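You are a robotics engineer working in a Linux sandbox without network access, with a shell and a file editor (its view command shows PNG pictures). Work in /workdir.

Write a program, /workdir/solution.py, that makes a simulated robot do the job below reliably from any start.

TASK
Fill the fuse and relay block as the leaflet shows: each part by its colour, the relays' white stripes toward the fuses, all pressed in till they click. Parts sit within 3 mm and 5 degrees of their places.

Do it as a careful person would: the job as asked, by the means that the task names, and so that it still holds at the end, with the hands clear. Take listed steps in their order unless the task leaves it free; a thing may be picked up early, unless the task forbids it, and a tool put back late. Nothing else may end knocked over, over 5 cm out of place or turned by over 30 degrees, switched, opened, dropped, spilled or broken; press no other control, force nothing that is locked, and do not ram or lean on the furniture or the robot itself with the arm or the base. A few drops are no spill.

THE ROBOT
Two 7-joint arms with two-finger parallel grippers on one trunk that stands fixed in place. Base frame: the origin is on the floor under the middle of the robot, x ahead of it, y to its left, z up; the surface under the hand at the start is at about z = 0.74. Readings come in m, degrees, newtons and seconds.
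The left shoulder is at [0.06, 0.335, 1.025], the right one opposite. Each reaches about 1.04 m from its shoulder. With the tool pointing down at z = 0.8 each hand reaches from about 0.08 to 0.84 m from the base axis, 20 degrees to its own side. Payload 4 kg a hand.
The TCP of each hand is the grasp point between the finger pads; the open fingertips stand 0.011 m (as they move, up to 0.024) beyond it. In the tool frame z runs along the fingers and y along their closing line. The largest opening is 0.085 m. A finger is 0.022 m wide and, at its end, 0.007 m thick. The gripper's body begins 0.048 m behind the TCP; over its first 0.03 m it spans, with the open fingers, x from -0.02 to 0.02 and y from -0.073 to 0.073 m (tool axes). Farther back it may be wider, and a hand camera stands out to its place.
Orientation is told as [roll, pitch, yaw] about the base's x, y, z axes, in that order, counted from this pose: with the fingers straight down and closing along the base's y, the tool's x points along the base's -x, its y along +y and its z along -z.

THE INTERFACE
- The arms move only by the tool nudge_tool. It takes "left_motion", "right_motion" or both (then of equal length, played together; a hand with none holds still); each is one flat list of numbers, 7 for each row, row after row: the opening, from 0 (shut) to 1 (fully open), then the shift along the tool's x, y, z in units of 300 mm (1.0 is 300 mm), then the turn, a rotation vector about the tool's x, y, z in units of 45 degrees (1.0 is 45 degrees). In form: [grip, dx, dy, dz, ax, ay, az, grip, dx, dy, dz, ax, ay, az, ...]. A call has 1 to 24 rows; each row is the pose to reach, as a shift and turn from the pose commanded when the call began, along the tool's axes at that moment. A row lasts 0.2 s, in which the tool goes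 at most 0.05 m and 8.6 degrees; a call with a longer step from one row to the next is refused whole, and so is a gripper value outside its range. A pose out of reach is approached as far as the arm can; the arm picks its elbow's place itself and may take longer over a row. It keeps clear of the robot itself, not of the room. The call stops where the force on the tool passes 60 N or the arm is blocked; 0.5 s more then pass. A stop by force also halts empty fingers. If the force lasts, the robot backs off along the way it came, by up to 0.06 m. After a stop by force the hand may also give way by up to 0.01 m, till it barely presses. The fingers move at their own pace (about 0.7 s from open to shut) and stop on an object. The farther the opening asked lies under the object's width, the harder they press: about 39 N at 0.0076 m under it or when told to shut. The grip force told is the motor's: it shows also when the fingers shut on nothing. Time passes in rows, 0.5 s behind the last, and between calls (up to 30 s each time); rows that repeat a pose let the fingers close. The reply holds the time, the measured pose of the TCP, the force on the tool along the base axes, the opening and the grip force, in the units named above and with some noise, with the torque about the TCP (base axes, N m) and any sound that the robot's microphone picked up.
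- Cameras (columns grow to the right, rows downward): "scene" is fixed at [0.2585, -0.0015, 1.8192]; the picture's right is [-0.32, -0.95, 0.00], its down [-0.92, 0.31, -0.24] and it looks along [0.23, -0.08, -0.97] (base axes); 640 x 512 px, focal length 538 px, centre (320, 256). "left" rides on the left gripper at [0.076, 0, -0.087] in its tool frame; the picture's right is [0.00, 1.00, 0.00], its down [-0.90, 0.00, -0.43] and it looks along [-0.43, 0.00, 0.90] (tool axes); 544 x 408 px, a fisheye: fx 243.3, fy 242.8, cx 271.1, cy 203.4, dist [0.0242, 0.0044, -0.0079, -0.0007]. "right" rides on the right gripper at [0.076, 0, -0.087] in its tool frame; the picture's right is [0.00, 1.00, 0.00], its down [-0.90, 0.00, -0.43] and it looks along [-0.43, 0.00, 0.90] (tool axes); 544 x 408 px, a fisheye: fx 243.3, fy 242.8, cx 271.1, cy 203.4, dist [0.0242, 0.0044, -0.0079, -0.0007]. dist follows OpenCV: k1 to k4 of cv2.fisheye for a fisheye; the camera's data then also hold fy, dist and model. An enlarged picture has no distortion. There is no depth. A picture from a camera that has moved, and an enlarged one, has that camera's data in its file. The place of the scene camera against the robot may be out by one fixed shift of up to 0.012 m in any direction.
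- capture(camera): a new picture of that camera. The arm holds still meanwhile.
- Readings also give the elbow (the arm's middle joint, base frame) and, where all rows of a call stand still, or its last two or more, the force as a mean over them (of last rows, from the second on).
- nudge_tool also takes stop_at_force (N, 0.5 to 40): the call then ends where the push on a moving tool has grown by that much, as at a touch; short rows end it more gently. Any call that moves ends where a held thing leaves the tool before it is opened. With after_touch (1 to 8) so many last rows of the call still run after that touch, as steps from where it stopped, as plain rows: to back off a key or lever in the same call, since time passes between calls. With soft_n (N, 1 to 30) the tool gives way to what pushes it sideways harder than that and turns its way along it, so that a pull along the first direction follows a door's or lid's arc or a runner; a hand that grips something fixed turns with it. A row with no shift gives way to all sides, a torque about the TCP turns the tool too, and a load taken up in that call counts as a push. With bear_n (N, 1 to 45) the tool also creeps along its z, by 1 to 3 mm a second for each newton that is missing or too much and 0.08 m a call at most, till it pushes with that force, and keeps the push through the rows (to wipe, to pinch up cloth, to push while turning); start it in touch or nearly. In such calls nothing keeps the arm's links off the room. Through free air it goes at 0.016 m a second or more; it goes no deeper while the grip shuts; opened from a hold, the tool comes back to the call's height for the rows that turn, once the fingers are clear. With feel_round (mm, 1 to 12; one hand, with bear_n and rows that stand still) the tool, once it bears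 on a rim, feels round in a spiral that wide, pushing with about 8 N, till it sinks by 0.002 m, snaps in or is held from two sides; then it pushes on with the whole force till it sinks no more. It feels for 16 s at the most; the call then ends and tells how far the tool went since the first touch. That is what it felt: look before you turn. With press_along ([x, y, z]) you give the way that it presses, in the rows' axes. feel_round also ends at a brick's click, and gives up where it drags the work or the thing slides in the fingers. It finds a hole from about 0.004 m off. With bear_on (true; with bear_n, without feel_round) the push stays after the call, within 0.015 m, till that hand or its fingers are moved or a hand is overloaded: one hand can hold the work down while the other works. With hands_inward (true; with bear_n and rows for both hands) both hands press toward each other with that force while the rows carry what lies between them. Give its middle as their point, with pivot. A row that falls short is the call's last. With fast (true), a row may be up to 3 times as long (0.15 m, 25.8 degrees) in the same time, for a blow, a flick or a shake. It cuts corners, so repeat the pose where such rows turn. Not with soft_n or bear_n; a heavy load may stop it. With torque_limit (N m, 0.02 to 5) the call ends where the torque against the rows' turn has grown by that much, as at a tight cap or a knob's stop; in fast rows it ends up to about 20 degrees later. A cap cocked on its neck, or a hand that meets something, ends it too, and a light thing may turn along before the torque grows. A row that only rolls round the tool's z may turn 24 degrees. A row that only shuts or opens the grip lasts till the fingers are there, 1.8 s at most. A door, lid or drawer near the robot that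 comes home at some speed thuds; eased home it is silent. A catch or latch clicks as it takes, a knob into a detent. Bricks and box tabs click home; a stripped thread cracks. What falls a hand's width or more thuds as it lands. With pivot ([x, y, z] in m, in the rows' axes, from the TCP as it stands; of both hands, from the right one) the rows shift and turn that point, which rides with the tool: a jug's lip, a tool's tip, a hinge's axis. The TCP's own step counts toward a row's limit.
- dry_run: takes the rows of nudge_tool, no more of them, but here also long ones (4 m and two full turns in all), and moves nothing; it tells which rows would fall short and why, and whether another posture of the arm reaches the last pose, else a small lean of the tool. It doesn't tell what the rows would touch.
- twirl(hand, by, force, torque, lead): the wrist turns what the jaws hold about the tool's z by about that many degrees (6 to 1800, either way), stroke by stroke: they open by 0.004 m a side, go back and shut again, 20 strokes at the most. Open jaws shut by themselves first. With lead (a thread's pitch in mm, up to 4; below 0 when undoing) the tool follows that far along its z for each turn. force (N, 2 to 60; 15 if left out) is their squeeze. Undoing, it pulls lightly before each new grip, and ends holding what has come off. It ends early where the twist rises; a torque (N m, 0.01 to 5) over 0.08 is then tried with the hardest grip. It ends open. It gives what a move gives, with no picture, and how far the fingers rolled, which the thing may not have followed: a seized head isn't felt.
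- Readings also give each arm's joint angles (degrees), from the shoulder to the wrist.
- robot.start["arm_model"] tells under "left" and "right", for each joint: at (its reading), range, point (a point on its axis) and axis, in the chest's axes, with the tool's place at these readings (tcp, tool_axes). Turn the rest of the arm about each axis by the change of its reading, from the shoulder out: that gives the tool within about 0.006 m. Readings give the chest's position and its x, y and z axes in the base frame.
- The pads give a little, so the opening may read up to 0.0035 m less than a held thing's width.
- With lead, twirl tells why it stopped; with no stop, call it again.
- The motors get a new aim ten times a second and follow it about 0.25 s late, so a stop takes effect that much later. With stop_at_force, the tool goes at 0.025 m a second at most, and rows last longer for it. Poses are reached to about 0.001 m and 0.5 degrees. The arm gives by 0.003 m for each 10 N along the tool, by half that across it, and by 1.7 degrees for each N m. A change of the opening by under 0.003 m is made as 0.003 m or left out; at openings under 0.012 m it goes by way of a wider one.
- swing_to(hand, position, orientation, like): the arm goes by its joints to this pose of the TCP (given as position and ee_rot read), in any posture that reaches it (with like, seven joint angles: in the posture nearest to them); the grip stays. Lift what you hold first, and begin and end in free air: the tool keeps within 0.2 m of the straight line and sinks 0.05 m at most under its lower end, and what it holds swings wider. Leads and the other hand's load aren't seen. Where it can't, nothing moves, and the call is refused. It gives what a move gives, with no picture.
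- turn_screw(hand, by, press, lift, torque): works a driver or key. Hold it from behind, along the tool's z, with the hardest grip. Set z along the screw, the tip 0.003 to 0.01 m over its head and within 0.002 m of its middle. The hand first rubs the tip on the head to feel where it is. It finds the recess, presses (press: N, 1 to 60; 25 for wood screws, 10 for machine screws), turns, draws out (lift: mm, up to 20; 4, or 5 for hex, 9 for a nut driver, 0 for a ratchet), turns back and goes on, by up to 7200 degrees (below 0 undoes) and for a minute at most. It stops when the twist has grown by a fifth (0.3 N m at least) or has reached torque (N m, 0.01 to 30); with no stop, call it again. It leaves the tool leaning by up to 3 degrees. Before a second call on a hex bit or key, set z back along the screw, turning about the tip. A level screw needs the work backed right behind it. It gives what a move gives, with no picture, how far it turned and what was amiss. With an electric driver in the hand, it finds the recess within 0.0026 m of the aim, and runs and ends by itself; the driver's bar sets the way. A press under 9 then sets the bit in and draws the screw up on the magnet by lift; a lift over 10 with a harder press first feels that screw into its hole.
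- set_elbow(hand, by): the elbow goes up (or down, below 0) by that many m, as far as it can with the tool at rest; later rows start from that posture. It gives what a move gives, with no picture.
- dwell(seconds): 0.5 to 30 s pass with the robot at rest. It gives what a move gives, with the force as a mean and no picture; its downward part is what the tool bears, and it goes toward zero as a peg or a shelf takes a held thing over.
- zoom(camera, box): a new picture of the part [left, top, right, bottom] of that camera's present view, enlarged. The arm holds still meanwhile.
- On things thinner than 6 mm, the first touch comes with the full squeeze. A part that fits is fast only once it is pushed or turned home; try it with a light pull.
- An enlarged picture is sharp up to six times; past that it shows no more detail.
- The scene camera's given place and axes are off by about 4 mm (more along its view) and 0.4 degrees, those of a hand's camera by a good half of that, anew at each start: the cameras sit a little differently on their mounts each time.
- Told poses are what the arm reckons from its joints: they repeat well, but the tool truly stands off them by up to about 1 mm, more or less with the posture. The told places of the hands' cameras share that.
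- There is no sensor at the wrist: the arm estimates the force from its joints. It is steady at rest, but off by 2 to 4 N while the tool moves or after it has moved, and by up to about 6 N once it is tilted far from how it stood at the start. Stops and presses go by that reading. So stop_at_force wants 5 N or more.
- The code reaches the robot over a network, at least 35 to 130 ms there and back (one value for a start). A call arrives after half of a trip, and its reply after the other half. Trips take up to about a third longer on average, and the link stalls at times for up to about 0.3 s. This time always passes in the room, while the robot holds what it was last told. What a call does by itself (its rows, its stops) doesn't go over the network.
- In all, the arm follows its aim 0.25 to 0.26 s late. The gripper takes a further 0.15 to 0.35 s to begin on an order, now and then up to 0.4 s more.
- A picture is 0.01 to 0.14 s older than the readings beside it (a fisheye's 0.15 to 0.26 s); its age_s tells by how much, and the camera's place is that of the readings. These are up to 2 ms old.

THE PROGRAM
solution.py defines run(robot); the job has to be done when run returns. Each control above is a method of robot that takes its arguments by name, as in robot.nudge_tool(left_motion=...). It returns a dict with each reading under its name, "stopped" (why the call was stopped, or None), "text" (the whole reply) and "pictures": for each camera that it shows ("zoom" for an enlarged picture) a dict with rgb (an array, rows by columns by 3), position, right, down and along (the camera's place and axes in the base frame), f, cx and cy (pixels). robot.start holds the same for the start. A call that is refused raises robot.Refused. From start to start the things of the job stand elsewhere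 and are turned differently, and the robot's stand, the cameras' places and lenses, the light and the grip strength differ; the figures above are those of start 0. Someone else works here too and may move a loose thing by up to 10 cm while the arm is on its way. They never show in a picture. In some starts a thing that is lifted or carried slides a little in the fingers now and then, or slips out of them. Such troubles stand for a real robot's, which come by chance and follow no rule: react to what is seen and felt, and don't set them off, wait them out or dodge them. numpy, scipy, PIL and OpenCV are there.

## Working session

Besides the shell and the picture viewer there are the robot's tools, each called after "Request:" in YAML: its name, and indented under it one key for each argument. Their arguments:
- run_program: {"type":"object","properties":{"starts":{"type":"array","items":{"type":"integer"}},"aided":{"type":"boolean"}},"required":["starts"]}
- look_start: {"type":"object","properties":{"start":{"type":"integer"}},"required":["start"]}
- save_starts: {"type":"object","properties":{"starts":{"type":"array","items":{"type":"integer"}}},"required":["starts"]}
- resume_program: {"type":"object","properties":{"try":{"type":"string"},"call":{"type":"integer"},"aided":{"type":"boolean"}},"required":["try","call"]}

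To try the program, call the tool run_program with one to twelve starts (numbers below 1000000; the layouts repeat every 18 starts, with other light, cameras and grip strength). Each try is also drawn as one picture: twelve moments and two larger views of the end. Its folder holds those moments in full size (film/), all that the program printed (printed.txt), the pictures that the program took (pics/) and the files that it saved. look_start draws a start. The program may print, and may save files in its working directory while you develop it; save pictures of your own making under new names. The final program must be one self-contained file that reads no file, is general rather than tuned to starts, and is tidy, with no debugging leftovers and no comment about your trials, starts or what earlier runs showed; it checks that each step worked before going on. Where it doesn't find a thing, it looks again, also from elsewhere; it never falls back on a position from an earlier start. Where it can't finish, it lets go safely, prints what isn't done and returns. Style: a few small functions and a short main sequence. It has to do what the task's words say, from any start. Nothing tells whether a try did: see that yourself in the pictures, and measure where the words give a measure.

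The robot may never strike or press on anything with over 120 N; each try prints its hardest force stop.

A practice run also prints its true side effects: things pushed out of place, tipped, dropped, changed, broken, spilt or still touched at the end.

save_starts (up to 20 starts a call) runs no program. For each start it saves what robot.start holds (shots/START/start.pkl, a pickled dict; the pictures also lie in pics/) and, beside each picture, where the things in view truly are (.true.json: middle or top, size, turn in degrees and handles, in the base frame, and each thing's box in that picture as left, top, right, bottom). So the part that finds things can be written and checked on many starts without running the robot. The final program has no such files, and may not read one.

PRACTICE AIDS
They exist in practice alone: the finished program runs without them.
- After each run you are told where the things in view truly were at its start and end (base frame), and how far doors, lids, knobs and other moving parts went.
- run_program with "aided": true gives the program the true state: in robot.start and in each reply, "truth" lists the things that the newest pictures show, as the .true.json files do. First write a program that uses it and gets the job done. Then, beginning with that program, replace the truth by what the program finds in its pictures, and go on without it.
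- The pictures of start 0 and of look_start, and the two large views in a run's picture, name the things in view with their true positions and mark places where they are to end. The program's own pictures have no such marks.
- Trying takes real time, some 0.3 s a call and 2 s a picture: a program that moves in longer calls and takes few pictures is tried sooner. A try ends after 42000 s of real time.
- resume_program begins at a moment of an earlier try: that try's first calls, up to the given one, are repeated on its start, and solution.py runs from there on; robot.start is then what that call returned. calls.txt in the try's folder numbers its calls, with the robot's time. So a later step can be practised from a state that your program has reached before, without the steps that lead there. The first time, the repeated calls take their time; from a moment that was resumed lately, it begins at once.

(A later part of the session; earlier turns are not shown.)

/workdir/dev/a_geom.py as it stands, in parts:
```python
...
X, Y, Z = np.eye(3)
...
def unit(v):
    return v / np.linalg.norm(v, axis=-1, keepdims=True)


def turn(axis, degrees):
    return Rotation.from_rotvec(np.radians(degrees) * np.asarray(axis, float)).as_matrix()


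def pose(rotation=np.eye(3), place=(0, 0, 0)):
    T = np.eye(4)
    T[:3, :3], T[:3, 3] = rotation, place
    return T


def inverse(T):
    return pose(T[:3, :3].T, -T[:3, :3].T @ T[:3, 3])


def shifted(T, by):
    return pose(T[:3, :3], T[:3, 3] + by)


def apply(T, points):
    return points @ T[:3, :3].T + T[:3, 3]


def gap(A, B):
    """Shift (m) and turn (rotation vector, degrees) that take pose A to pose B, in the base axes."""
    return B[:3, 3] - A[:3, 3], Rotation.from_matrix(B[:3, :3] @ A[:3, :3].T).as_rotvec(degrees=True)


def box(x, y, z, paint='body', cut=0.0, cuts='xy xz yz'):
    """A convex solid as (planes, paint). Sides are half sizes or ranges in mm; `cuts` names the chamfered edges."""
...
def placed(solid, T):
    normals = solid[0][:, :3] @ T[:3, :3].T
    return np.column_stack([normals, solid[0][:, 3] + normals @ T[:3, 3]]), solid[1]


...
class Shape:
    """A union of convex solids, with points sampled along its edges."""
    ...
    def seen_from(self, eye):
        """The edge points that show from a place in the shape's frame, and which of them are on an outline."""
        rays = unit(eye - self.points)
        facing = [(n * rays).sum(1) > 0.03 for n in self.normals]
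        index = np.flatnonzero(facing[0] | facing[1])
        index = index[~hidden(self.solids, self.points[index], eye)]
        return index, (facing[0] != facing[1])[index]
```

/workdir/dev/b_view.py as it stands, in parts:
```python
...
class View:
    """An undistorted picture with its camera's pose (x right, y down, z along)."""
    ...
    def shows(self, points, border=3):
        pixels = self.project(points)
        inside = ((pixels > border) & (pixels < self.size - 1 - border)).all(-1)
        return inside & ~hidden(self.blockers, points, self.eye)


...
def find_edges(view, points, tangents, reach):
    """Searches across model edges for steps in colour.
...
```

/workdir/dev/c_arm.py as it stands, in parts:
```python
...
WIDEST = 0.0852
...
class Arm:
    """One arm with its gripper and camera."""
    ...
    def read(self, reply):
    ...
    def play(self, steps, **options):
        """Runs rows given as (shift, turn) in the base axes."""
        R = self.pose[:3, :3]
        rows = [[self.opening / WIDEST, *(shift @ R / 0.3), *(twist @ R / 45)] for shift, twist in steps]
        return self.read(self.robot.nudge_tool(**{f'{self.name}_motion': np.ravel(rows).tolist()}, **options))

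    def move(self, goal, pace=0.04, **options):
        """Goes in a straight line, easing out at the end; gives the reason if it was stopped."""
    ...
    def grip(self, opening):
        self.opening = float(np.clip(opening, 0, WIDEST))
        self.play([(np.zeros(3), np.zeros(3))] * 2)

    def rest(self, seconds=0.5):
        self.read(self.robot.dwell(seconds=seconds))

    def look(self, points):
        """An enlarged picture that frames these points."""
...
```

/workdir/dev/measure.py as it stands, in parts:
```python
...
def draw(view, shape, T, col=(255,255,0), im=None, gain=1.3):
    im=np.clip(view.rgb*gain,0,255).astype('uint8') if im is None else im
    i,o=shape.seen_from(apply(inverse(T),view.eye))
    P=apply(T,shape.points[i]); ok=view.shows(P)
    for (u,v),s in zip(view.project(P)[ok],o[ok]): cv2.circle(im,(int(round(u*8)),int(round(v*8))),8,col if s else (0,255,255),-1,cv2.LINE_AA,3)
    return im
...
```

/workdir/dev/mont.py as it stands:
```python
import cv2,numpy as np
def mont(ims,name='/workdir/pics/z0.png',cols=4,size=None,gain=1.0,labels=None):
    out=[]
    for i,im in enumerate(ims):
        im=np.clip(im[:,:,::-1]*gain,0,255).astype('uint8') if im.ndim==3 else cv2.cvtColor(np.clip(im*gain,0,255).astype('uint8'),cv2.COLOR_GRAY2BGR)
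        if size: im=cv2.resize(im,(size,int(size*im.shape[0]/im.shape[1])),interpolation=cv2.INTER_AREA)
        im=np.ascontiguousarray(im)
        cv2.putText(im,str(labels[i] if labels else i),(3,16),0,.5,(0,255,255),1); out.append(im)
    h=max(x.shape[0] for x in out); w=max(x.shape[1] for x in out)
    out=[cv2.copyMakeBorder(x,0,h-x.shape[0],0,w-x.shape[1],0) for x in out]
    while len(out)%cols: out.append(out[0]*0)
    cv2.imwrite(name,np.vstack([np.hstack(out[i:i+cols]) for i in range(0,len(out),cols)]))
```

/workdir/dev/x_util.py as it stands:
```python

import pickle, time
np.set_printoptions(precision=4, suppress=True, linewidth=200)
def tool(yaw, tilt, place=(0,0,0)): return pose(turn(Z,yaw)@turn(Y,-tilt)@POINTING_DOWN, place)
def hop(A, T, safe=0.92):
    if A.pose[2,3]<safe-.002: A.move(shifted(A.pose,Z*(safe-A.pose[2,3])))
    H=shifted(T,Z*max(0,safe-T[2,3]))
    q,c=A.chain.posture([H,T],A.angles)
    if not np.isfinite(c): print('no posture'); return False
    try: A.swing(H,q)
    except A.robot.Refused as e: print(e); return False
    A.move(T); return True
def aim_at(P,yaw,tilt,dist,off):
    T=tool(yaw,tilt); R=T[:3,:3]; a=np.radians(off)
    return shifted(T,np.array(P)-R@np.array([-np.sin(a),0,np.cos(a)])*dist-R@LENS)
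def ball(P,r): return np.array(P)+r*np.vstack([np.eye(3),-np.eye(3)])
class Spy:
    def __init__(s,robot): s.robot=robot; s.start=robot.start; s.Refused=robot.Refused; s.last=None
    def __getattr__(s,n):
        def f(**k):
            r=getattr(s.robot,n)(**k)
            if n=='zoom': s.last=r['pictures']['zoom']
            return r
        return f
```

View /workdir/pics/z1.png

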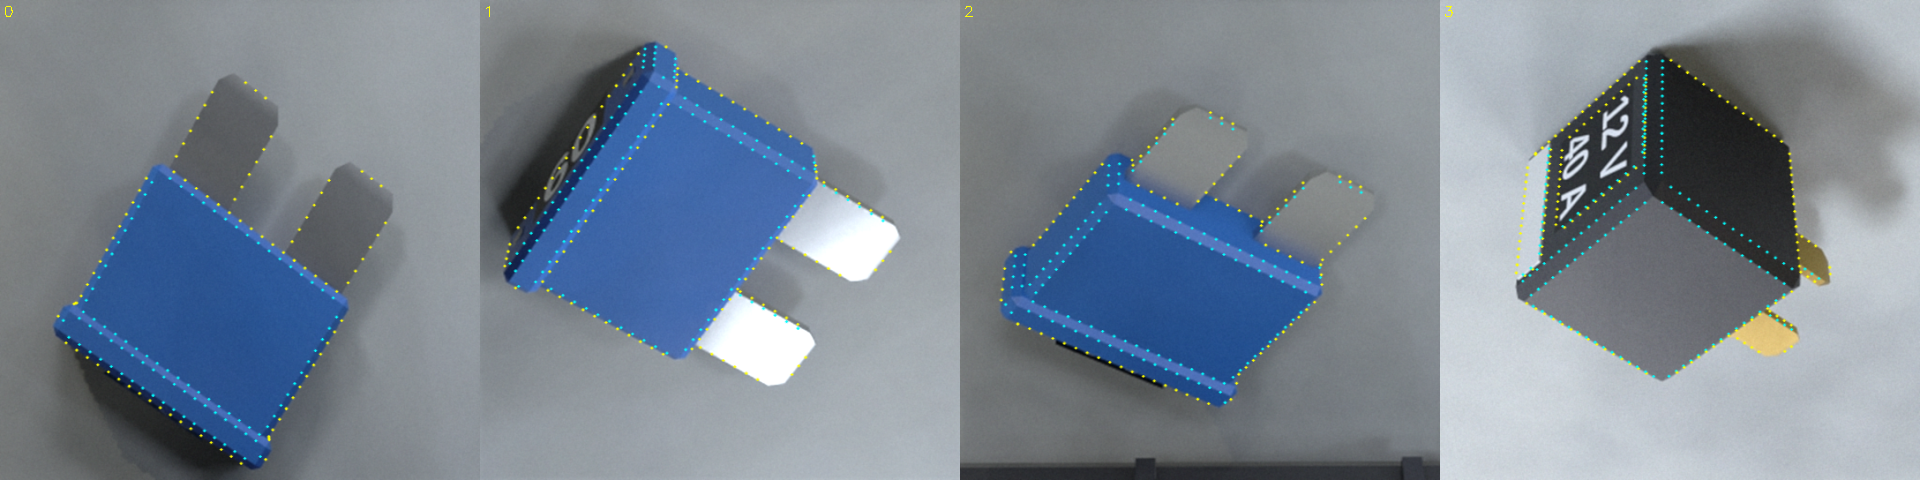

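```bash
cd /workdir/dev
cat >> b_view.py <<'EOF'


def fit(shape, T, views, reaches, slack=(0.01,) * 3 + (20,) * 3, axes=np.eye(3)):
    """Moves a shape onto its edges in the pictures. `slack` is how far it may go along and about `axes` (m, degrees)."""
    start, count = T, len(views)
    lever = np.kron(np.eye(2), axes.T) / np.append(slack[:3], np.radians(slack[3:]))[:, None]
    for reach in reaches:
        shift, twist = gap(T, start)
        normal = np.diag(np.append(np.zeros(6), np.full(3 * count, (0.0002 if count > 1 else 1e-6) ** -2)))
        normal[:6, :6] = lever.T @ lever
        pull = np.append(normal[:6, :6] @ np.append(shift, np.radians(twist)), np.zeros(3 * count))
        for k, view in enumerate(views):
            points, outline, ways, offset, clear = match(shape, T, view, reach)
            rows = np.zeros((len(points), len(pull)))
            rows[:, :3] = rows[:, 6 + 3 * k:9 + 3 * k] = ways
            rows[:, 3:6] = np.cross(points - T[:3, 3], ways)
            weight = clear * np.where(outline, 1, 0.5) / (1 + (offset / reach / 0.6) ** 2) / (0.0001 + reach / 2) ** 2
            normal += rows.T @ (rows * weight[:, None])
            pull += rows.T @ (weight * offset)
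        step = np.linalg.solve(normal, pull)
        T = pose(Rotation.from_rotvec(step[3:6]).as_matrix() @ T[:3, :3], T[:3, 3] + step[:3])
    return T


def match(shape, T, view, reach):
    index, outline = shape.seen_from(apply(inverse(T), view.eye))
    shown = view.shows(apply(T, shape.points[index]))
    points = apply(T, shape.points[index[shown]])
    if not len(points):
        return points, np.zeros(0, bool), points, np.zeros(0), np.zeros(0)
    return points, outline[shown], *find_edges(view, points, shape.tangents[index[shown]] @ T[:3, :3].T, reach)


def agreement(shape, T, views, reach=0.0004):
    """The share of the shape's visible outline that lies on edges in the pictures."""
    found = [match(shape, T, view, reach) for view in views]
    marks = np.concatenate([(clear * np.exp(-0.5 * (offset / reach) ** 2))[outline] for _, outline, _, offset, clear in found])
    return marks.sum() / max(len(marks), 20)
EOF
cat > d_models.py <<'EOF'


# ---------------------------------------------------------------- the things (sizes in mm)

def around(centre, half):
    return centre - half, centre + half


RELAY_PINS = [(8.4, 0, False), (-7.5, 0, True), (0, 8.4, True), (0, -8.4, True)]
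SHAPES = {
    'relay': Shape([box(14, 14, 13.5, cut=1.5),
                    box((-12.2, -7.5), 11.8, (13.5, 13.8), 'white'), box((-4.4, 12.2), 8.8, (13.5, 13.8), 'label'),
                    *[box(around(x, 3.2 if lengthwise else 0.4), around(y, 0.4 if lengthwise else 3.2), (-24.5, -13.5),
                          'brass', 1.2, 'xz-' if lengthwise else 'yz-') for x, y, lengthwise in RELAY_PINS]]),
    'blade': Shape([box(13.5, 3.75, (-11, 8), cut=0.8), box(14.6, 4.65, (7, 11), cut=0.8),
                    box(7, 3.5, (11, 11.3), 'label'),
                    *[box(around(x, 4), 0.4, (-23, -11), 'steel', 1.3, 'xz-') for x in (-8, 8)]]),
    'cartridge': Shape([box(7.55, 9.05, 14.55, cut=1.3, cuts='xz- yz-'), box(4, 6, (14.55, 14.95), 'label')]),
    'plug': Shape([box(18, 10, 13, cut=2), box(11, 6.1, (-25, -13), cut=1.3, cuts='xz- yz-')]),
}
SOCKETS = {
    'relay': [(56, 92 - 46 * k) for k in range(5)],
    'blade': [(0, 95 - 38 * k) for k in range(6)],
    'cartridge': [(-54, 92 - 46 * k) for k in range(5)],
    'plug': [(40, -143), (-40, -143)],
}


def block_face():
    def patch(x, y, long, wide, layer):
        return box(around(x, long), around(y, wide), (-0.1, 0.01 * layer))
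    pads = {'relay': (15, 15), 'blade': (15.1, 6.1), 'cartridge': (13.05, 13.05), 'plug': (15.55, 15.55)}
    solids = [box(85, (-169, 116), (-0.1, 0))]
    solids += [patch(*place, *pads[kind], 1) for kind in SOCKETS for place in SOCKETS[kind]]
    solids += [patch(x + dx, y + dy, *((3.8, 1.3) if lengthwise else (1.3, 3.8)), 2)
               for x, y in SOCKETS['relay'] for dx, dy, lengthwise in RELAY_PINS]
    solids += [patch(x + dx, y, 4.7, 1.3, 2) for x, y in SOCKETS['blade'] for dx in (-8, 8)]
    return Shape(solids, step=0.003)


BLOCK_FACE = block_face()
OPEN_PADS = Shape([solid for side in (-1, 1) for solid in (
    box(11, (43.1 * side, 44.47 * side), (-26.05, 11.33)),
    box((10.7, 11), (44.47 * side, 49.77 * side), (-26.05, 11.33)))])


def tip_reach(width):
    """How far the fingertips stand beyond the TCP at an opening (m)."""
    return 0.024 - 0.057 + np.sqrt(0.057 ** 2 - (width / 2 - 0.0063) ** 2)


def finger_solids(width):
    half, tip = 500 * width, 1000 * tip_reach(width)
    return [box(x, (side * (half + y[0]), side * (half + y[1])), (tip + z[0], tip + z[1]))
            for x, y, z in [(11, (0, 7.5), (-37.5, 0)), (7.5, (7.5, 14.5), (-38, -4)), (14, (0, 32), (-60, -37))]
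            for side in (-1, 1)]


def calibrate(arm):
    """Finds how the camera truly sits, from where the open fingers show in it."""
    arm.grip(WIDEST)
    arm.rest()
    arm.mount = np.eye(4)
    corners = OPEN_PADS.corners
    views = [arm.look(apply(arm.pose, np.vstack([corners[corners[:, 1] * side > 0] + d for d in (0.005, -0.005)])))
             for side in (-1, 1)]
    camera = views[0].pose
    seen = fit(OPEN_PADS, arm.pose, views, [0.002] * 3 + [0.001] * 3 + [0.0004] * 4, (0.003,) * 3 + (0.1,) * 3)
    arm.mount = inverse(camera) @ arm.pose @ inverse(seen) @ camera
    return agreement(OPEN_PADS, seen, views)
EOF
cat >> x_util.py <<'EOF'
SAVE=[]
def note(tag,**k): SAVE.append((tag,k)); pickle.dump(SAVE,open('shots.pkl','wb'))
def pic(v): return dict(rgb=v.rgb,pose=v.pose,f=v.f,centre=v.centre)
def extra(r): return {k:v for k,v in r.items() if not k.startswith(('left','right','chest')) and k not in('time','text','truth','pictures') and v is not None}
def truth(r,name,near):
    ts=[t for t in r.get('truth',[]) if t['name'].startswith(name)]
    return min(ts,key=lambda t:np.linalg.norm(np.subtract(t['centre'],near))) if ts else None
def lie(az,up,P):
    u=turn(Z,az)@X
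    R=np.column_stack([Z*np.sign(up),np.cross(u,Z*np.sign(up)),u]) if abs(up)==1 else np.column_stack([np.cross(Z*np.sign(up),u),Z*np.sign(up),u])
    return pose(R,P)
def in_hand(A,kind,H,tag=''):
    A.rest(); T=A.pose@H; v=A.look(ball(T[:3,3],.03)); v.blockers=[placed(s,A.pose) for s in finger_solids(A.width-.001)]
    T2=fit(SHAPES[kind],T,[v],[.0015]*3+[.0008]*3+[.0004]*3,(.004,.001,.004,1,8,1),A.pose[:3,:3])
    s,t=gap(T,T2); print(tag,'in hand',s@A.pose[:3,:3]*1e3,t@A.pose[:3,:3],round(agreement(SHAPES[kind],T2,[v]),2),'w',A.width)
    note('hand',kind=kind,view=pic(v),T=T2,T0=T,tool=A.pose,w=A.width)
    return inverse(A.pose)@T2
def descend(A,H,B,n,step=.001,fmax=25,zs=0):
    A.rest(); f0=A.force.copy(); log=[]
    for k in range(n):
        r=A.play([(-Z*step,np.zeros(3))]*3)
        p=apply(inverse(B),(A.pose@H)[:3,3])*1e3; f=A.force-f0
        log.append('%.1f,%.1f,%.1f:%.0f,%.0f,%.0f%s'%(p[0],p[1],p[2]-zs,*f,extra(r) or ''))
        if f[2]>fmax or r['stopped']: break
    print(' | '.join(log))
EOF
cat a_geom.py b_view.py c_arm.py d_models.py x_util.py > ../solution.py; cat >> ../solution.py <<'EOF'
def run(robot):
    robot=Spy(robot)
    L,R=Arm(robot,'left'),Arm(robot,'right')
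    R.move(tool(0,0,[.42,-.38,1.0]))
    A=L
    hop(A,tool(-90,0,[.40,.25,.92]))
    print(calibrate(A), A.mount[:3,3]*1e3, Rotation.from_matrix(A.mount[:3,:3]).as_rotvec()*1e3)
    B=pose(place=[.585,-.056,.785])
    A.move(aim_at([.61,-.056,.785],-90,0,.2,10)); A.rest(); v=A.look(ball([.61,-.056,.785],.075))
    B=fit(BLOCK_FACE,B,[v],[.002]*3+[.001]*2+[.0005]*2,(.01,.01,.01,.05,.05,5)); print(B[:3],agreement(BLOCK_FACE,B,[v]))
    for P,sock,offs in (([.591,.19,.7715],2,(.0025,.0015,.0008,0)),([.646,.133,.7715],1,(0,))):
        T=pose(turn(Z,-1),P)
        A.grip(.042)
        A.move(shifted(A.pose,Z*.02)); A.move(tool(-91,0,np.add(P,[0,0,.06]))); A.rest(); v=A.look(ball(P,.035)); v.blockers=[placed(s,A.pose) for s in finger_solids(A.width)]
        T=fit(SHAPES['relay'],T,[v],[.002]*3+[.001]*2+[.0004]*3,(.01,.01,.01,.3,.3,5)); print(T[:3],agreement(SHAPES['relay'],T,[v]))
        note('part',kind='relay',view=pic(v),T=T)
        G=T@tool(-90,0,[0,0,.024-.009]); A.move(G); A.grip(0); print(A.width,A.reply['left_finger_force'])
        H=inverse(A.pose)@T
        A.move(shifted(A.pose,Z*.07)); print(A.force)
        S=B@pose(place=[*np.array(SOCKETS['relay'][sock])/1e3,.0135])
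        A.move(shifted(S@inverse(H),Z*.035))
        H=in_hand(A,'relay',H)
        for o in offs:
            A.move(shifted(S@inverse(H),Z*.014+Y*o)); print('offset',o)
            descend(A,H,S,22,fmax=15 if o else 45)
            if o: A.move(shifted(A.pose,Z*.02)); H=in_hand(A,'relay',H)
        H=in_hand(A,'relay',H,'end')
        A.grip(.036); A.move(shifted(A.pose,Z*.05)); print(truth(robot.capture(camera='left'),'',S[:3,3]))
EOF
```

```text
(no output)
```

Request:
run_program:
  starts: [0]
  aided: true

```text
start 0: the program ran to its end; ended at 195 s after 162 calls; force stops 0; side effects: none; picture: runs/009_start0/film.png
truly, at the start (base frame, m): black cube relay middle [0.549, 0.368, 0.754], turned -132.0 degrees; blue cube relay middle [0.711, 0.345, 0.754], turned -122.0 degrees; grey cube relay middle [0.591, 0.19, 0.766], turned -91.0 degrees; black cube relay middle [0.647, 0.189, 0.766], turned -91.0 degrees; blue cube relay middle [0.646, 0.133, 0.766], turned -91.0 degrees; yellow blade fuse middle [0.536, -0.387, 0.763], turned -84.0 degrees; red blade fuse middle [0.726, -0.437, 0.744], turned -136.0 degrees; green blade fuse middle [0.697, -0.26, 0.744], turned -3.0 degrees; orange blade fuse middle [0.542, -0.442, 0.763], turned -84.0 degrees; yellow blade fuse middle [0.674, -0.367, 0.744], turned -1.0 degrees; blue blade fuse middle [0.46, -0.171, 0.744], turned 147.0 degrees; green cartridge fuse middle [0.501, -0.434, 0.765], turned 162.0 degrees; pink cartridge fuse middle [0.586, 0.118, 0.765], turned -12.0 degrees; yellow cartridge fuse middle [0.503, 0.095, 0.747], turned 81.0 degrees; pink cartridge fuse middle [0.438, -0.294, 0.747], turned 46.0 degrees; red cartridge fuse middle [0.479, -0.37, 0.765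], turned 1.0 degrees
truly, at the end (base frame, m): black cube relay middle [0.549, 0.368, 0.754], turned -132.0 degrees; blue cube relay middle [0.711, 0.345, 0.754], turned -122.0 degrees; grey cube relay middle [0.641, -0.056, 0.8], turned -90.0 degrees; black cube relay middle [0.647, 0.189, 0.766], turned -91.0 degrees; blue cube relay middle [0.641, -0.01, 0.798], turned -90.0 degrees; yellow blade fuse middle [0.536, -0.387, 0.763], turned -84.0 degrees; red blade fuse middle [0.726, -0.437, 0.744], turned -136.0 degrees; green blade fuse middle [0.697, -0.26, 0.744], turned -3.0 degrees; orange blade fuse middle [0.542, -0.442, 0.763], turned -84.0 degrees; yellow blade fuse middle [0.674, -0.367, 0.744], turned -1.0 degrees; blue blade fuse middle [0.46, -0.171, 0.744], turned 147.0 degrees; green cartridge fuse middle [0.501, -0.434, 0.765], turned 162.0 degrees; pink cartridge fuse middle [0.586, 0.118, 0.765], turned -12.0 degrees; yellow cartridge fuse middle [0.503, 0.095, 0.747], turned 81.0 degrees; pink cartridge fuse middle [0.438, -0.294, 0.747], turned 46.0 degrees; red cartridge fuse middle [0.479, -0.37, 0.765], turned 1.0 degrees
0,14.0:1,1,2 | -0.6,2.9,12.7:1,0,2 | -0.9,3.0,11.7:2,1,2 | -0.7,2.8,11.3:2,1,4 | -0.7,2.8,11.3:1,1,5 | -0.7,2.8,11.3:1,1,7 | -0.7,2.8,11.3:1,2,8 | -0.7,2.9,11.3:0,2,9 | -0.7,2.9,11.3:-0,2,10 | -0.7,2.9,11.3:-1,2,12 | -0.7,2.9,11.3:-1,2,13 | -0.7,2.8,11.3:-1,3,14 | -0.7,2.8,11.3:-2,3,15
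 in hand [ 0.1049 -0.1784 -0.387 ] [-0.0166 -0.2256 -0.0621] 0.87 w 0.0279
offset 0.0008
0.3,1.1,12.9:-0,-1,-0 | 0.3,1.1,11.9:-1,-2,1 | -0.0,1.1,10.5:-2,-3,1 | 0.1,0.8,10.1:-1,-3,2 | 0.4,0.9,10.2:-1,-3,3 | 0.5,0.7,9.8:-1,-2,4 | 0.0,0.6,9.3:-0,-3,6 | 0.1,0.7,9.2:-0,-4,5 | 0.2,0.6,9.0:-3,-2,7 | 0.3,0.7,8.7:-2,-4,7 | 0.4,0.6,8.5:-4,-3,9 | 0.4,0.6,8.5:-4,-3,9 | 0.1,0.4,7.3:-4,-2,10 | 0.1,0.4,7.3:-4,-2,11 | 0.1,0.4,7.2:-5,-1,12 | 0.1,0.4,7.2:-5,-1,14 | 0.1,0.4,7.1:-5,-1,15 | 0.1,0.3,6.9:-6,-0,16
 in hand [-0.1058  0.295   0.2843] [0.0686 0.1964 0.1116] 0.89 w 0.0279
offset 0
0.2,0.6,21.9:0,0,1 | -0.0,0.4,20.5:-1,1,1 | -0.0,0.5,19.3:-0,2,1 | -0.0,0.5,19.4:-0,2,0 | -0.1,0.5,18.4:1,2,2 | -0.0,0.3,17.1:2,1,2 | -0.1,0.5,15.8:1,1,2 | 0.1,0.5,14.8:1,0,1 | -0.2,0.4,13.7:1,1,2 | -0.1,0.5,12.6:-0,0,1 | -0.1,0.3,11.4:0,-0,1 | -0.0,0.3,11.6:0,-0,1 | -0.2,0.5,10.1:1,-1,1 | -0.0,0.4,9.7:1,-0,3 | 0.2,0.6,9.4:0,-0,4 | 0.2,0.6,9.4:0,-0,5 | 0.3,0.5,9.1:0,0,6 | 0.4,0.4,8.8:0,0,7 | 0.4,0.4,8.3:1,-0,7 | 0.4,0.4,8.3:1,-1,8 | 0.6,0.4,8.1:1,-1,9 | 0.6,0.4,8.0:0,0,10
end in hand [-0.393  -0.2646  0.1099] [-0.1545 -0.2804 -0.0413] 0.9 w 0.0279
{'name': 'grey cube relay', 'centre': [0.641, -0.056, 0.8], 'size': [0.028, 0.028, 0.038], 'yaw': -90.0, 'tilt': 1, 'foot_top_z': [0.781, 0.82]}
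[[ 0.9998  0.0193  0.0022  0.6464]
 [-0.0193  0.9998 -0.0016  0.1334]
 [-0.0022  0.0016  1.      0.7715]] 0.9345247073913112
0.0279 38.3
[-0.4  0.3 -0.5]
 in hand [0.3102 0.142  1.9265] [ 0.1373  0.3138 -0.0072] 0.94 w 0.0279
offset 0
0.7,0.4,12.3:-1,0,0 | 0.8,0.4,12.5:-1,1,0 | -0.0,0.3,11.3:-1,2,-0 | 0.2,0.6,10.1:-1,2,1 | 0.3,0.4,9.8:-0,2,3 | 0.4,0.5,9.3:-1,3,3 | 0.5,0.4,8.9:-1,3,5 | 0.5,0.2,8.6:-1,3,6 | 0.5,0.2,8.6:-1,3,6 | 0.6,0.1,8.3:-1,3,7 | 0.6,0.1,8.1:-2,4,9 | 0.7,0.2,7.7:-2,4,10 | 0.7,0.4,6.6:-2,5,10 | 0.7,0.4,6.5:-2,4,10 | 0.7,0.4,6.5:-3,5,11 | 0.7,0.4,6.4:-3,5,13 | 0.7,0.4,6.1:-4,5,14 | 0.5,0.3,6.2:-4,6,15 | 0.6,0.3,6.1:-4,6,16 | 0.6,0.3,5.7:-5,6,18 | 0.7,0.3,5.4:-5,6,18 | 0.7,0.3,5.4:-5,6,19
end in hand [-0.1747 -0.3301 -0.0226] [ 0.0657 -0.0301  0.007 ] 0.91 w 0.0279
{'name': 'blue cube relay', 'centre': [0.641, -0.01, 0.798], 'size': [0.028, 0.028, 0.038], 'yaw': -90.0, 'tilt': 0, 'foot_top_z': [0.779, 0.817]}
```

```bash
cd /workdir/dev; head -12 ../runs/009_start0/printed.txt | cut -c1-700; cat >> measure.py <<'EOF'
exec(open('/workdir/dev/c_arm.py').read()); exec(open('/workdir/dev/d_models.py').read())
def V(p):
    P=p['pose']; return View(dict(rgb=p['rgb'],right=P[:3,0],down=P[:3,1],along=P[:3,2],position=P[:3,3],f=p['f'],cx=p['centre'][0]+.5,cy=p['centre'][1]+.5))
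def load(run):
    import glob; return pickle.load(open(glob.glob(f'/workdir/runs/{run:03d}_*')[0]+'/shots.pkl','rb'))
EOF
python3 -c "
from measure import *
S=load(9); print([s[0] for s in S])
mont([draw(V(k['view']),SHAPES[k['kind']],k['T']) for t,k in [S[0],S[1],S[5],S[-1]]],size=480)
"
```

```text
0.8107482510655427 [-1.1693  0.8508  2.2716] [ 0.0846 -0.1622  0.0769]
[[ 1.     -0.0023  0.0001  0.5848]
 [ 0.0023  1.     -0.0001 -0.0557]
 [-0.0001  0.0001  1.      0.785 ]] 0.9356493738881089
[[ 0.9998  0.0194  0.0019  0.5914]
 [-0.0194  0.9998 -0.002   0.1907]
 [-0.0019  0.002   1.      0.7717]] 0.8190042526952498
0.0279 38.9
[ 0.8 -1.3 -2.7]
 in hand [ 0.2464  0.7564 -0.2467] [ 0.072  -0.0534 -0.0125] 0.89 w 0.0279
offset 0.0025
-0.4,2.4,12.7:-0,-1,-0 | -0.3,2.4,11.5:0,-1,-1 | -0.2,2.3,11.5:1,-1,1 | -0.2,2.2,11.5:0,-1,3 | -0.2,2.2,11.5:-0,-0,4 | -0.2,2.2,11.5:-1,0,6 | -0.2,2.2,11.4:-1,0,6 | -0.2,2.2,11.4:-1,1,8 | -0.1,2.2,11.4:-1,1,8 | -0.1,2.1,11.4:-2,1,10 | -0.0,2.2,11.4:-2,1,11 | 0.4,0.6,6.8:-2,0,9 | 0.4,0.6,6.7:-2,1,10 | 0.3,0.6,6.7:-3,1,11 | 0.3,0.6,6.7:-3,2,12 | 0.3,0.6,6.7:-4,2,14 | 0.4,0.6,6.7:-4,2,15 | 0.5,0.6,6.7:-4,2,16
['part', 'hand', 'hand', 'hand', 'hand', 'hand', 'part', 'hand', 'hand']
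```

View /workdir/pics/z0.png

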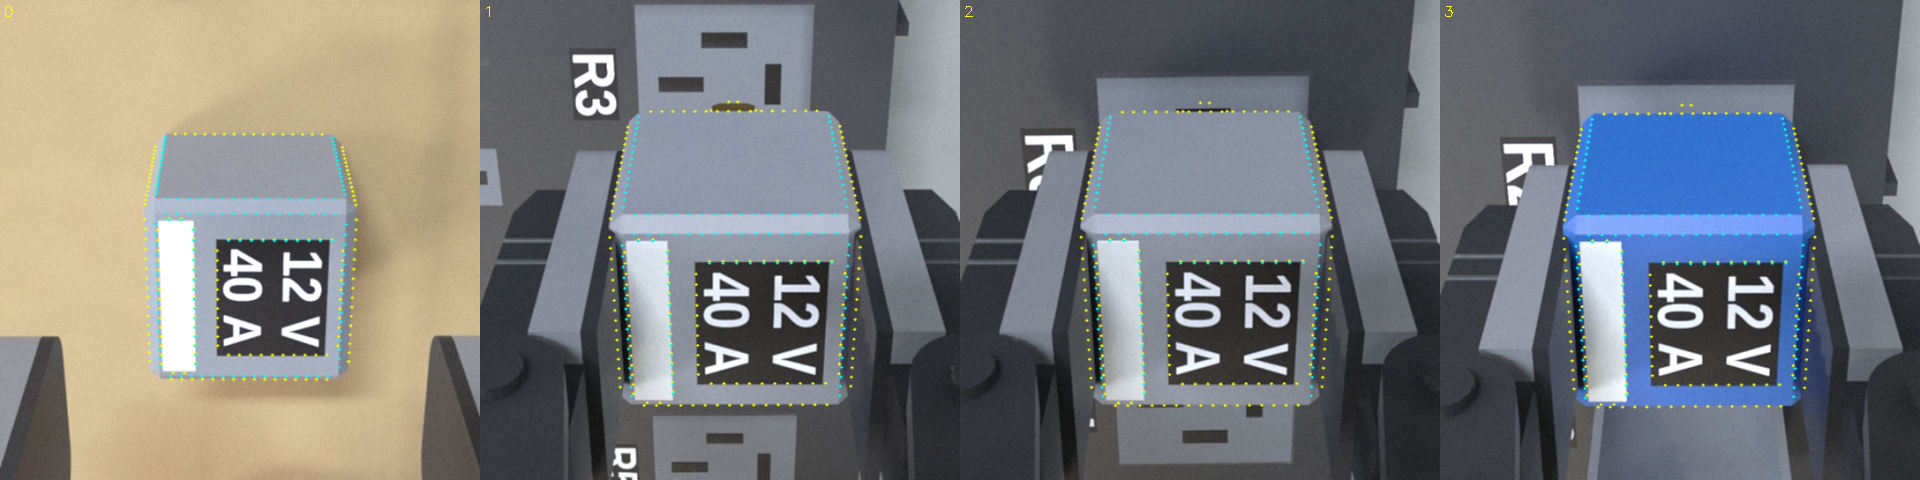

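```bash
cd /workdir/dev; cat >> x_util.py <<'EOF'
def slant(T,alpha,ua,na,w):
    """tool pose on a lying part; lowest finger corner at ua along the axis from the origin and at height na (abs z)"""
    u=unit(T[:3,2]*[1,1,0]); a=np.radians(alpha)
    z=-(np.cos(a)*Z+np.sin(a)*u); x=np.sin(a)*Z-np.cos(a)*u
    c=T[:3,3]+ua*u; c[2]=na
    return pose(np.column_stack([x,np.cross(z,x),z]),c+.011*x-tip_reach(w)*z)
def close_look(A,kind,T,slack=(.01,.01,.0005,.3,.3,8)):
    A.rest(); v=A.look(ball(T[:3,3],.035)); v.blockers=[placed(s,A.pose) for s in finger_solids(A.width)]
    T2=fit(SHAPES[kind],T,[v],[.003]*3+[.002]*2+[.001]*2+[.0004]*3,slack); print(kind,'seen',gap(T,T2),round(agreement(SHAPES[kind],T2,[v]),2))
    note('part',kind=kind,view=pic(v),T=T2); return T2
def take(A,kind,T,make,w):
    A.grip(w+.012); hop(A,shifted(make(T),Z*.03-make(T)[:3,2]*.03)); T=close_look(A,kind,T)
    G=make(T); A.move(shifted(G,Z*.015)); A.move(G,pace=.01); print(' off',gap(A.pose,G),A.force); A.grip(0); H=inverse(A.pose)@T; print(' w',A.width)
    A.move(shifted(A.pose,Z*.05)); return in_hand(A,kind,H,'lifted')
def bear(A,H,S,n,rows=6,**k):
    r=A.play([(np.zeros(3),np.zeros(3))]*rows,bear_n=n,press_along=(-Z@A.pose[:3,:3]).tolist(),**k)
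    s,t=gap(S,A.pose@H); print(' bear',n,'t',r['time'],(s*1e3).round(1),t.round(1),A.force,extra(r)); return r
def push(A,H,S,d,pace=.002,**k):
    st=A.move(shifted(A.pose,-Z*d),pace=pace,**k); r=A.reply
    s,t=gap(S,A.pose@H); print(' push',d,'t',r['time'],(s*1e3).round(1),t.round(1),A.force,extra(r)); return r
def seat(B,kind,k,z,yaw=0): return B@pose(turn(Z,yaw),[*np.array(SOCKETS[kind][k])/1e3,z])
EOF
cat a_geom.py b_view.py c_arm.py d_models.py x_util.py > ../solution.py; cat >> ../solution.py <<'EOF'
def run(robot):
    robot=Spy(robot)
    L,R=Arm(robot,'left'),Arm(robot,'right')
    R.move(tool(0,0,[.42,-.38,1.0]))
    B=pose(place=[.585,-.056,.785])
    A=L
    hop(A,tool(-90,0,[.40,.25,.92])); calibrate(A)
    print('=== relay top')
    H=take(A,'relay',pose(turn(Z,-1),[.591,.19,.7715]),lambda T:T@tool(-90,0,[0,0,.015]),.028)
    S=seat(B,'relay',2,.0135); A.move(shifted(S@inverse(H),Z*.035)); A.move(shifted(S@inverse(H),Z*.013))
    for n in (10,20,30,40,45): bear(A,H,S,n)
    H=in_hand(A,'relay',H,'end'); A.grip(.036); A.move(shifted(A.pose,Z*.08)); print(truth(robot.capture(camera='left'),'',S[:3,3]))
    print('=== plug')
    H=take(A,'plug',lie(75.3,2,[.446,.0985,.75]),lambda T:slant(T,58,.002,.7415,.036),.036)
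    S=min([seat(B,'plug',1,.013,y) for y in (0,180)],key=lambda S:(S@inverse(H))[1,2]); hop(A,shifted(S@inverse(H),Z*.035)); H=in_hand(A,'plug',H)
    A.move(shifted(S@inverse(H),Z*.014))
    for d in (.005,.005,.005,.005,.005,.005): 
        push(A,H,S,d,stop_at_force=40)
        if A.force[2]>40: break
    H=in_hand(A,'plug',H,'end'); A.grip(.046); A.move(shifted(A.pose,Z*.08))
    A.rest(); v=A.look(ball(S[:3,3],.04)); print('plug at',gap(S,fit(SHAPES['plug'],S,[v],[.003]*3+[.001]*3+[.0004]*3,(.001,.001,.01,1,1,1)))); note('part',kind='plug',view=pic(v),T=S)
    hop(A,tool(-90,0,[.40,.35,.95]))
    A=R
    hop(A,tool(90,0,[.36,-.25,.92])); calibrate(A)
    for kind,T,w,h,k,zs,ua in (('blade',lie(-33.4,2,[.4651,-.1742,.7443]),.028,.7443,5,.011,.003),('cartridge',lie(-89,1,[.479,-.37,.7655]),.018,.7475,4,0,.010)):
        print('===',kind)
        az=np.degrees(np.arctan2(T[1,2],T[0,2]))
        def top(T):
            az=np.degrees(np.arctan2(T[1,2],T[0,2])); return tool(az+180,0,[*T[:2,3],T[2,3]-(h-.74)+.0015+tip_reach(w)])
        H=take(A,kind,T,top,w)
        P=pose(turn(Z,-90-az)@T[:3,:3],[.36,-.15,h]); hop(A,shifted(P@inverse(H),Z*.01)); A.move(shifted(P@inverse(H),Z*.0007),pace=.005); print(A.force); A.grip(w+.01); A.move(shifted(A.pose,Z*.05))
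        H=take(A,kind,P,lambda T:slant(T,58,ua,.7408,w),w)
        S=max([seat(B,kind,k,zs,y) for y in (0,180)],key=lambda S:(S@inverse(H))[1,2]+(S@inverse(H))[0,2]); hop(A,shifted(S@inverse(H),Z*.04)); H=in_hand(A,kind,H)
        A.move(shifted(S@inverse(H),Z*(.014 if kind=='blade' else .017)))
        for d in (.005,.005,.004,.004,.004): 
            push(A,H,S,d,stop_at_force=30)
            if A.force[2]>25 or (A.pose@[.011,0,.024,1])[2]<.787: break
        H=in_hand(A,kind,H,'end'); A.grip(w+.008); A.move(shifted(A.pose,Z*.05)); print(truth(robot.capture(camera='right'),'',S[:3,3]))
        A.grip(0); G=tool(90 if kind=='blade' else 0,0,S[:3,3]+Z*(.024+.03)); A.move(G); H=pose(place=[0,0,.024]); S2=pose(G[:3,:3],[*S[:2,3],.785])
        push(A,H,S2,.03,stop_at_force=8)
        for n in (15,25,35,45): bear(A,H,S2,n)
        A.move(shifted(A.pose,Z*.05)); print(truth(robot.capture(camera='right'),'',S[:3,3]))
EOF
```

```text
(no output)
```

Request:
run_program:
  starts: [0]
  aided: true

```text
start 0: the program ran to its end; ended at 309 s after 176 calls; force stops 0; side effects: none; picture: runs/010_start0/film.png
truly, at the start (base frame, m): black cube relay middle [0.549, 0.368, 0.754], turned -132.0 degrees; blue cube relay middle [0.711, 0.345, 0.754], turned -122.0 degrees; grey cube relay middle [0.591, 0.19, 0.766], turned -91.0 degrees; black cube relay middle [0.647, 0.189, 0.766], turned -91.0 degrees; blue cube relay middle [0.646, 0.133, 0.766], turned -91.0 degrees; yellow blade fuse middle [0.536, -0.387, 0.763], turned -84.0 degrees; red blade fuse middle [0.726, -0.437, 0.744], turned -136.0 degrees; green blade fuse middle [0.697, -0.26, 0.744], turned -3.0 degrees; orange blade fuse middle [0.542, -0.442, 0.763], turned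 -84.0 degrees; yellow blade fuse middle [0.674, -0.367, 0.744], turned -1.0 degrees; blue blade fuse middle [0.46, -0.171, 0.744], turned 147.0 degrees; green cartridge fuse middle [0.501, -0.434, 0.765], turned 162.0 degrees; pink cartridge fuse middle [0.586, 0.118, 0.765], turned -12.0 degrees; yellow cartridge fuse middle [0.503, 0.095, 0.747], turned 81.0 degrees; pink cartridge fuse middle [0.438, -0.294, 0.747], turned 46.0 degrees; red cartridge fuse middle [0.479, -0.37, 0.765], turned 1.0 degrees
truly, at the end (base frame, m): black cube relay middle [0.549, 0.368, 0.754], turned -132.0 degrees; blue cube relay middle [0.711, 0.345, 0.754], turned -122.0 degrees; grey cube relay middle [0.641, -0.056, 0.793], turned -90.0 degrees; black cube relay middle [0.647, 0.189, 0.766], turned -91.0 degrees; blue cube relay middle [0.646, 0.133, 0.766], turned -91.0 degrees; yellow blade fuse middle [0.536, -0.387, 0.763], turned -84.0 degrees; red blade fuse middle [0.726, -0.437, 0.744], turned -136.0 degrees; green blade fuse middle [0.697, -0.26, 0.744], turned -3.0 degrees; orange blade fuse middle [0.542, -0.442, 0.763], turned -84.0 degrees; yellow blade fuse middle [0.674, -0.367, 0.744], turned -1.0 degrees; blue blade fuse middle [0.587, -0.164, 0.789], turned 90.0 degrees; green cartridge fuse middle [0.501, -0.434, 0.765], turned 162.0 degrees; pink cartridge fuse middle [0.586, 0.118, 0.765], turned -12.0 degrees; yellow cartridge fuse middle [0.503, 0.095, 0.747], turned 81.0 degrees; pink cartridge fuse middle [0.438, -0.294, 0.747], turned 46.0 degrees; red cartridge fuse middle [0.531, -0.148, 0.789], turned 90.0 degrees
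1  0.1 11. ] [ 0.2  0.1 -0.1] [ 0.  -1.2  0.4] {}
 bear 15 t 216.0 [1.3 0.3 8.4] [ 0.1 -0.2 -0.1] [-2.8 -0.8 15.2] {}
 bear 25 t 217.8 [1.3 0.3 8.3] [-0.  -0.3 -0.1] [-6.5 -2.1 25.3] {}
 bear 35 t 219.6 [1.5 0.4 8.2] [-0.1 -0.4 -0.2] [-9.9 -3.  35.5] {}
 bear 45 t 221.3 [2.2 0.3 8.3] [-0.2 -0.6 -0.3] [-11.5  -4.   45.1] {}
{'name': 'blue blade fuse', 'centre': [0.587, -0.164, 0.789], 'size': [0.009, 0.028, 0.034], 'yaw': 90.0, 'tilt': 90, 'foot_top_z': [0.785, 0.794]}
=== cartridge
cartridge seen (array([-0.0002, -0.0002, -0.0002]), array([0.1394, 0.0106, 0.5172])) 0.93
 off (array([-0.0002, -0.0002,  0.0001]), array([0.1976, 0.1047, 0.317 ])) [0.5 0.5 0.3]
 w 0.018
lifted in hand [ 0.0566 -0.0422 -0.2108] [ 0.0116 -0.8392  0.0644] 0.96 w 0.018
[-1.8  0.3 -0.2]
cartridge seen (array([0.0003, 0.0016, 0.0001]), array([ 0.1704,  0.0116, -0.0941])) 0.94
 off (array([ 0.0002, -0.0001,  0.0003]), array([ 0.2997, -0.1072, -0.0635])) [-1.5 -1.   0.9]
 w 0.018
lifted in hand [-0.2309 -0.1356 -0.0169] [-0.1706  0.5223  0.063 ] 0.91 w 0.018
 in hand [-0.1734  0.4125  0.0331] [-0.0683 -0.1256 -0.1273] 0.93 w 0.018
 push 0.005 t 285.7 [ 0.4  0.2 12.4] [-0.1  0.2 -0. ] [-1.6  3.3  0.5] {}
 push 0.005 t 287.3 [0.2 0.4 9.2] [-0.2  0.1 -0.1] [-3.4  2.9  3.7] {}
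 push 0.004 t 288.8 [0.2 0.4 7.2] [-0.2 -0.1  0. ] [-4.5  1.6  7.9] {}
 push 0.004 t 290.4 [0.1 0.4 3.6] [-0.2 -0.1  0. ] [-4.4  1.2  7.3] {'heard': 'snap'}
end in hand [-1.246  -0.3531  1.4186] [-0.0522 -0.6724  0.022 ] 0.75 w 0.018
{'name': 'red cartridge fuse', 'centre': [0.531, -0.148, 0.789], 'size': [0.018, 0.015, 0.029], 'yaw': 90.0, 'tilt': 1, 'foot_top_z': [0.774, 0.803]}
 push 0.03 t 300.7 [-0.4 -0.4 18.3] [-0.  -0.1 -0.2] [-0.9  0.4  0.8] {'stopped': "stopped in row 9 (right hand): the force on the tool changed by as much as was asked; the commanded pose now lies on the row's line, as far along as the tool got", 'stopped in row 9 (right hand)': "the force on the tool changed by as much as was asked; the commanded pose now lies on the row's line, as far along as the tool got"}
 bear 15 t 302.5 [-0.3 -0.4 18. ] [-0.1 -0.2 -0.1] [-4.6 -2.2 15.6] {}
 bear 25 t 304.2 [-0.4 -0.5 17.9] [-0.1 -0.3 -0.1] [-7.  -3.5 25. ] {}
 bear 35 t 306.0 [-0.3 -0.5 17.9] [-0.2 -0.4 -0.1] [-9.7 -5.4 36.6] {}
 bear 45 t 307.8 [-0.3 -0.5 17.8] [-0.2 -0.5 -0.1] [-11.9  -7.1  45.7] {}
{'name': 'red cartridge fuse', 'centre': [0.531, -0.148, 0.789], 'size': [0.018, 0.015, 0.029], 'yaw': 90.0, 'tilt': 0, 'foot_top_z': [0.774, 0.803]}
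```

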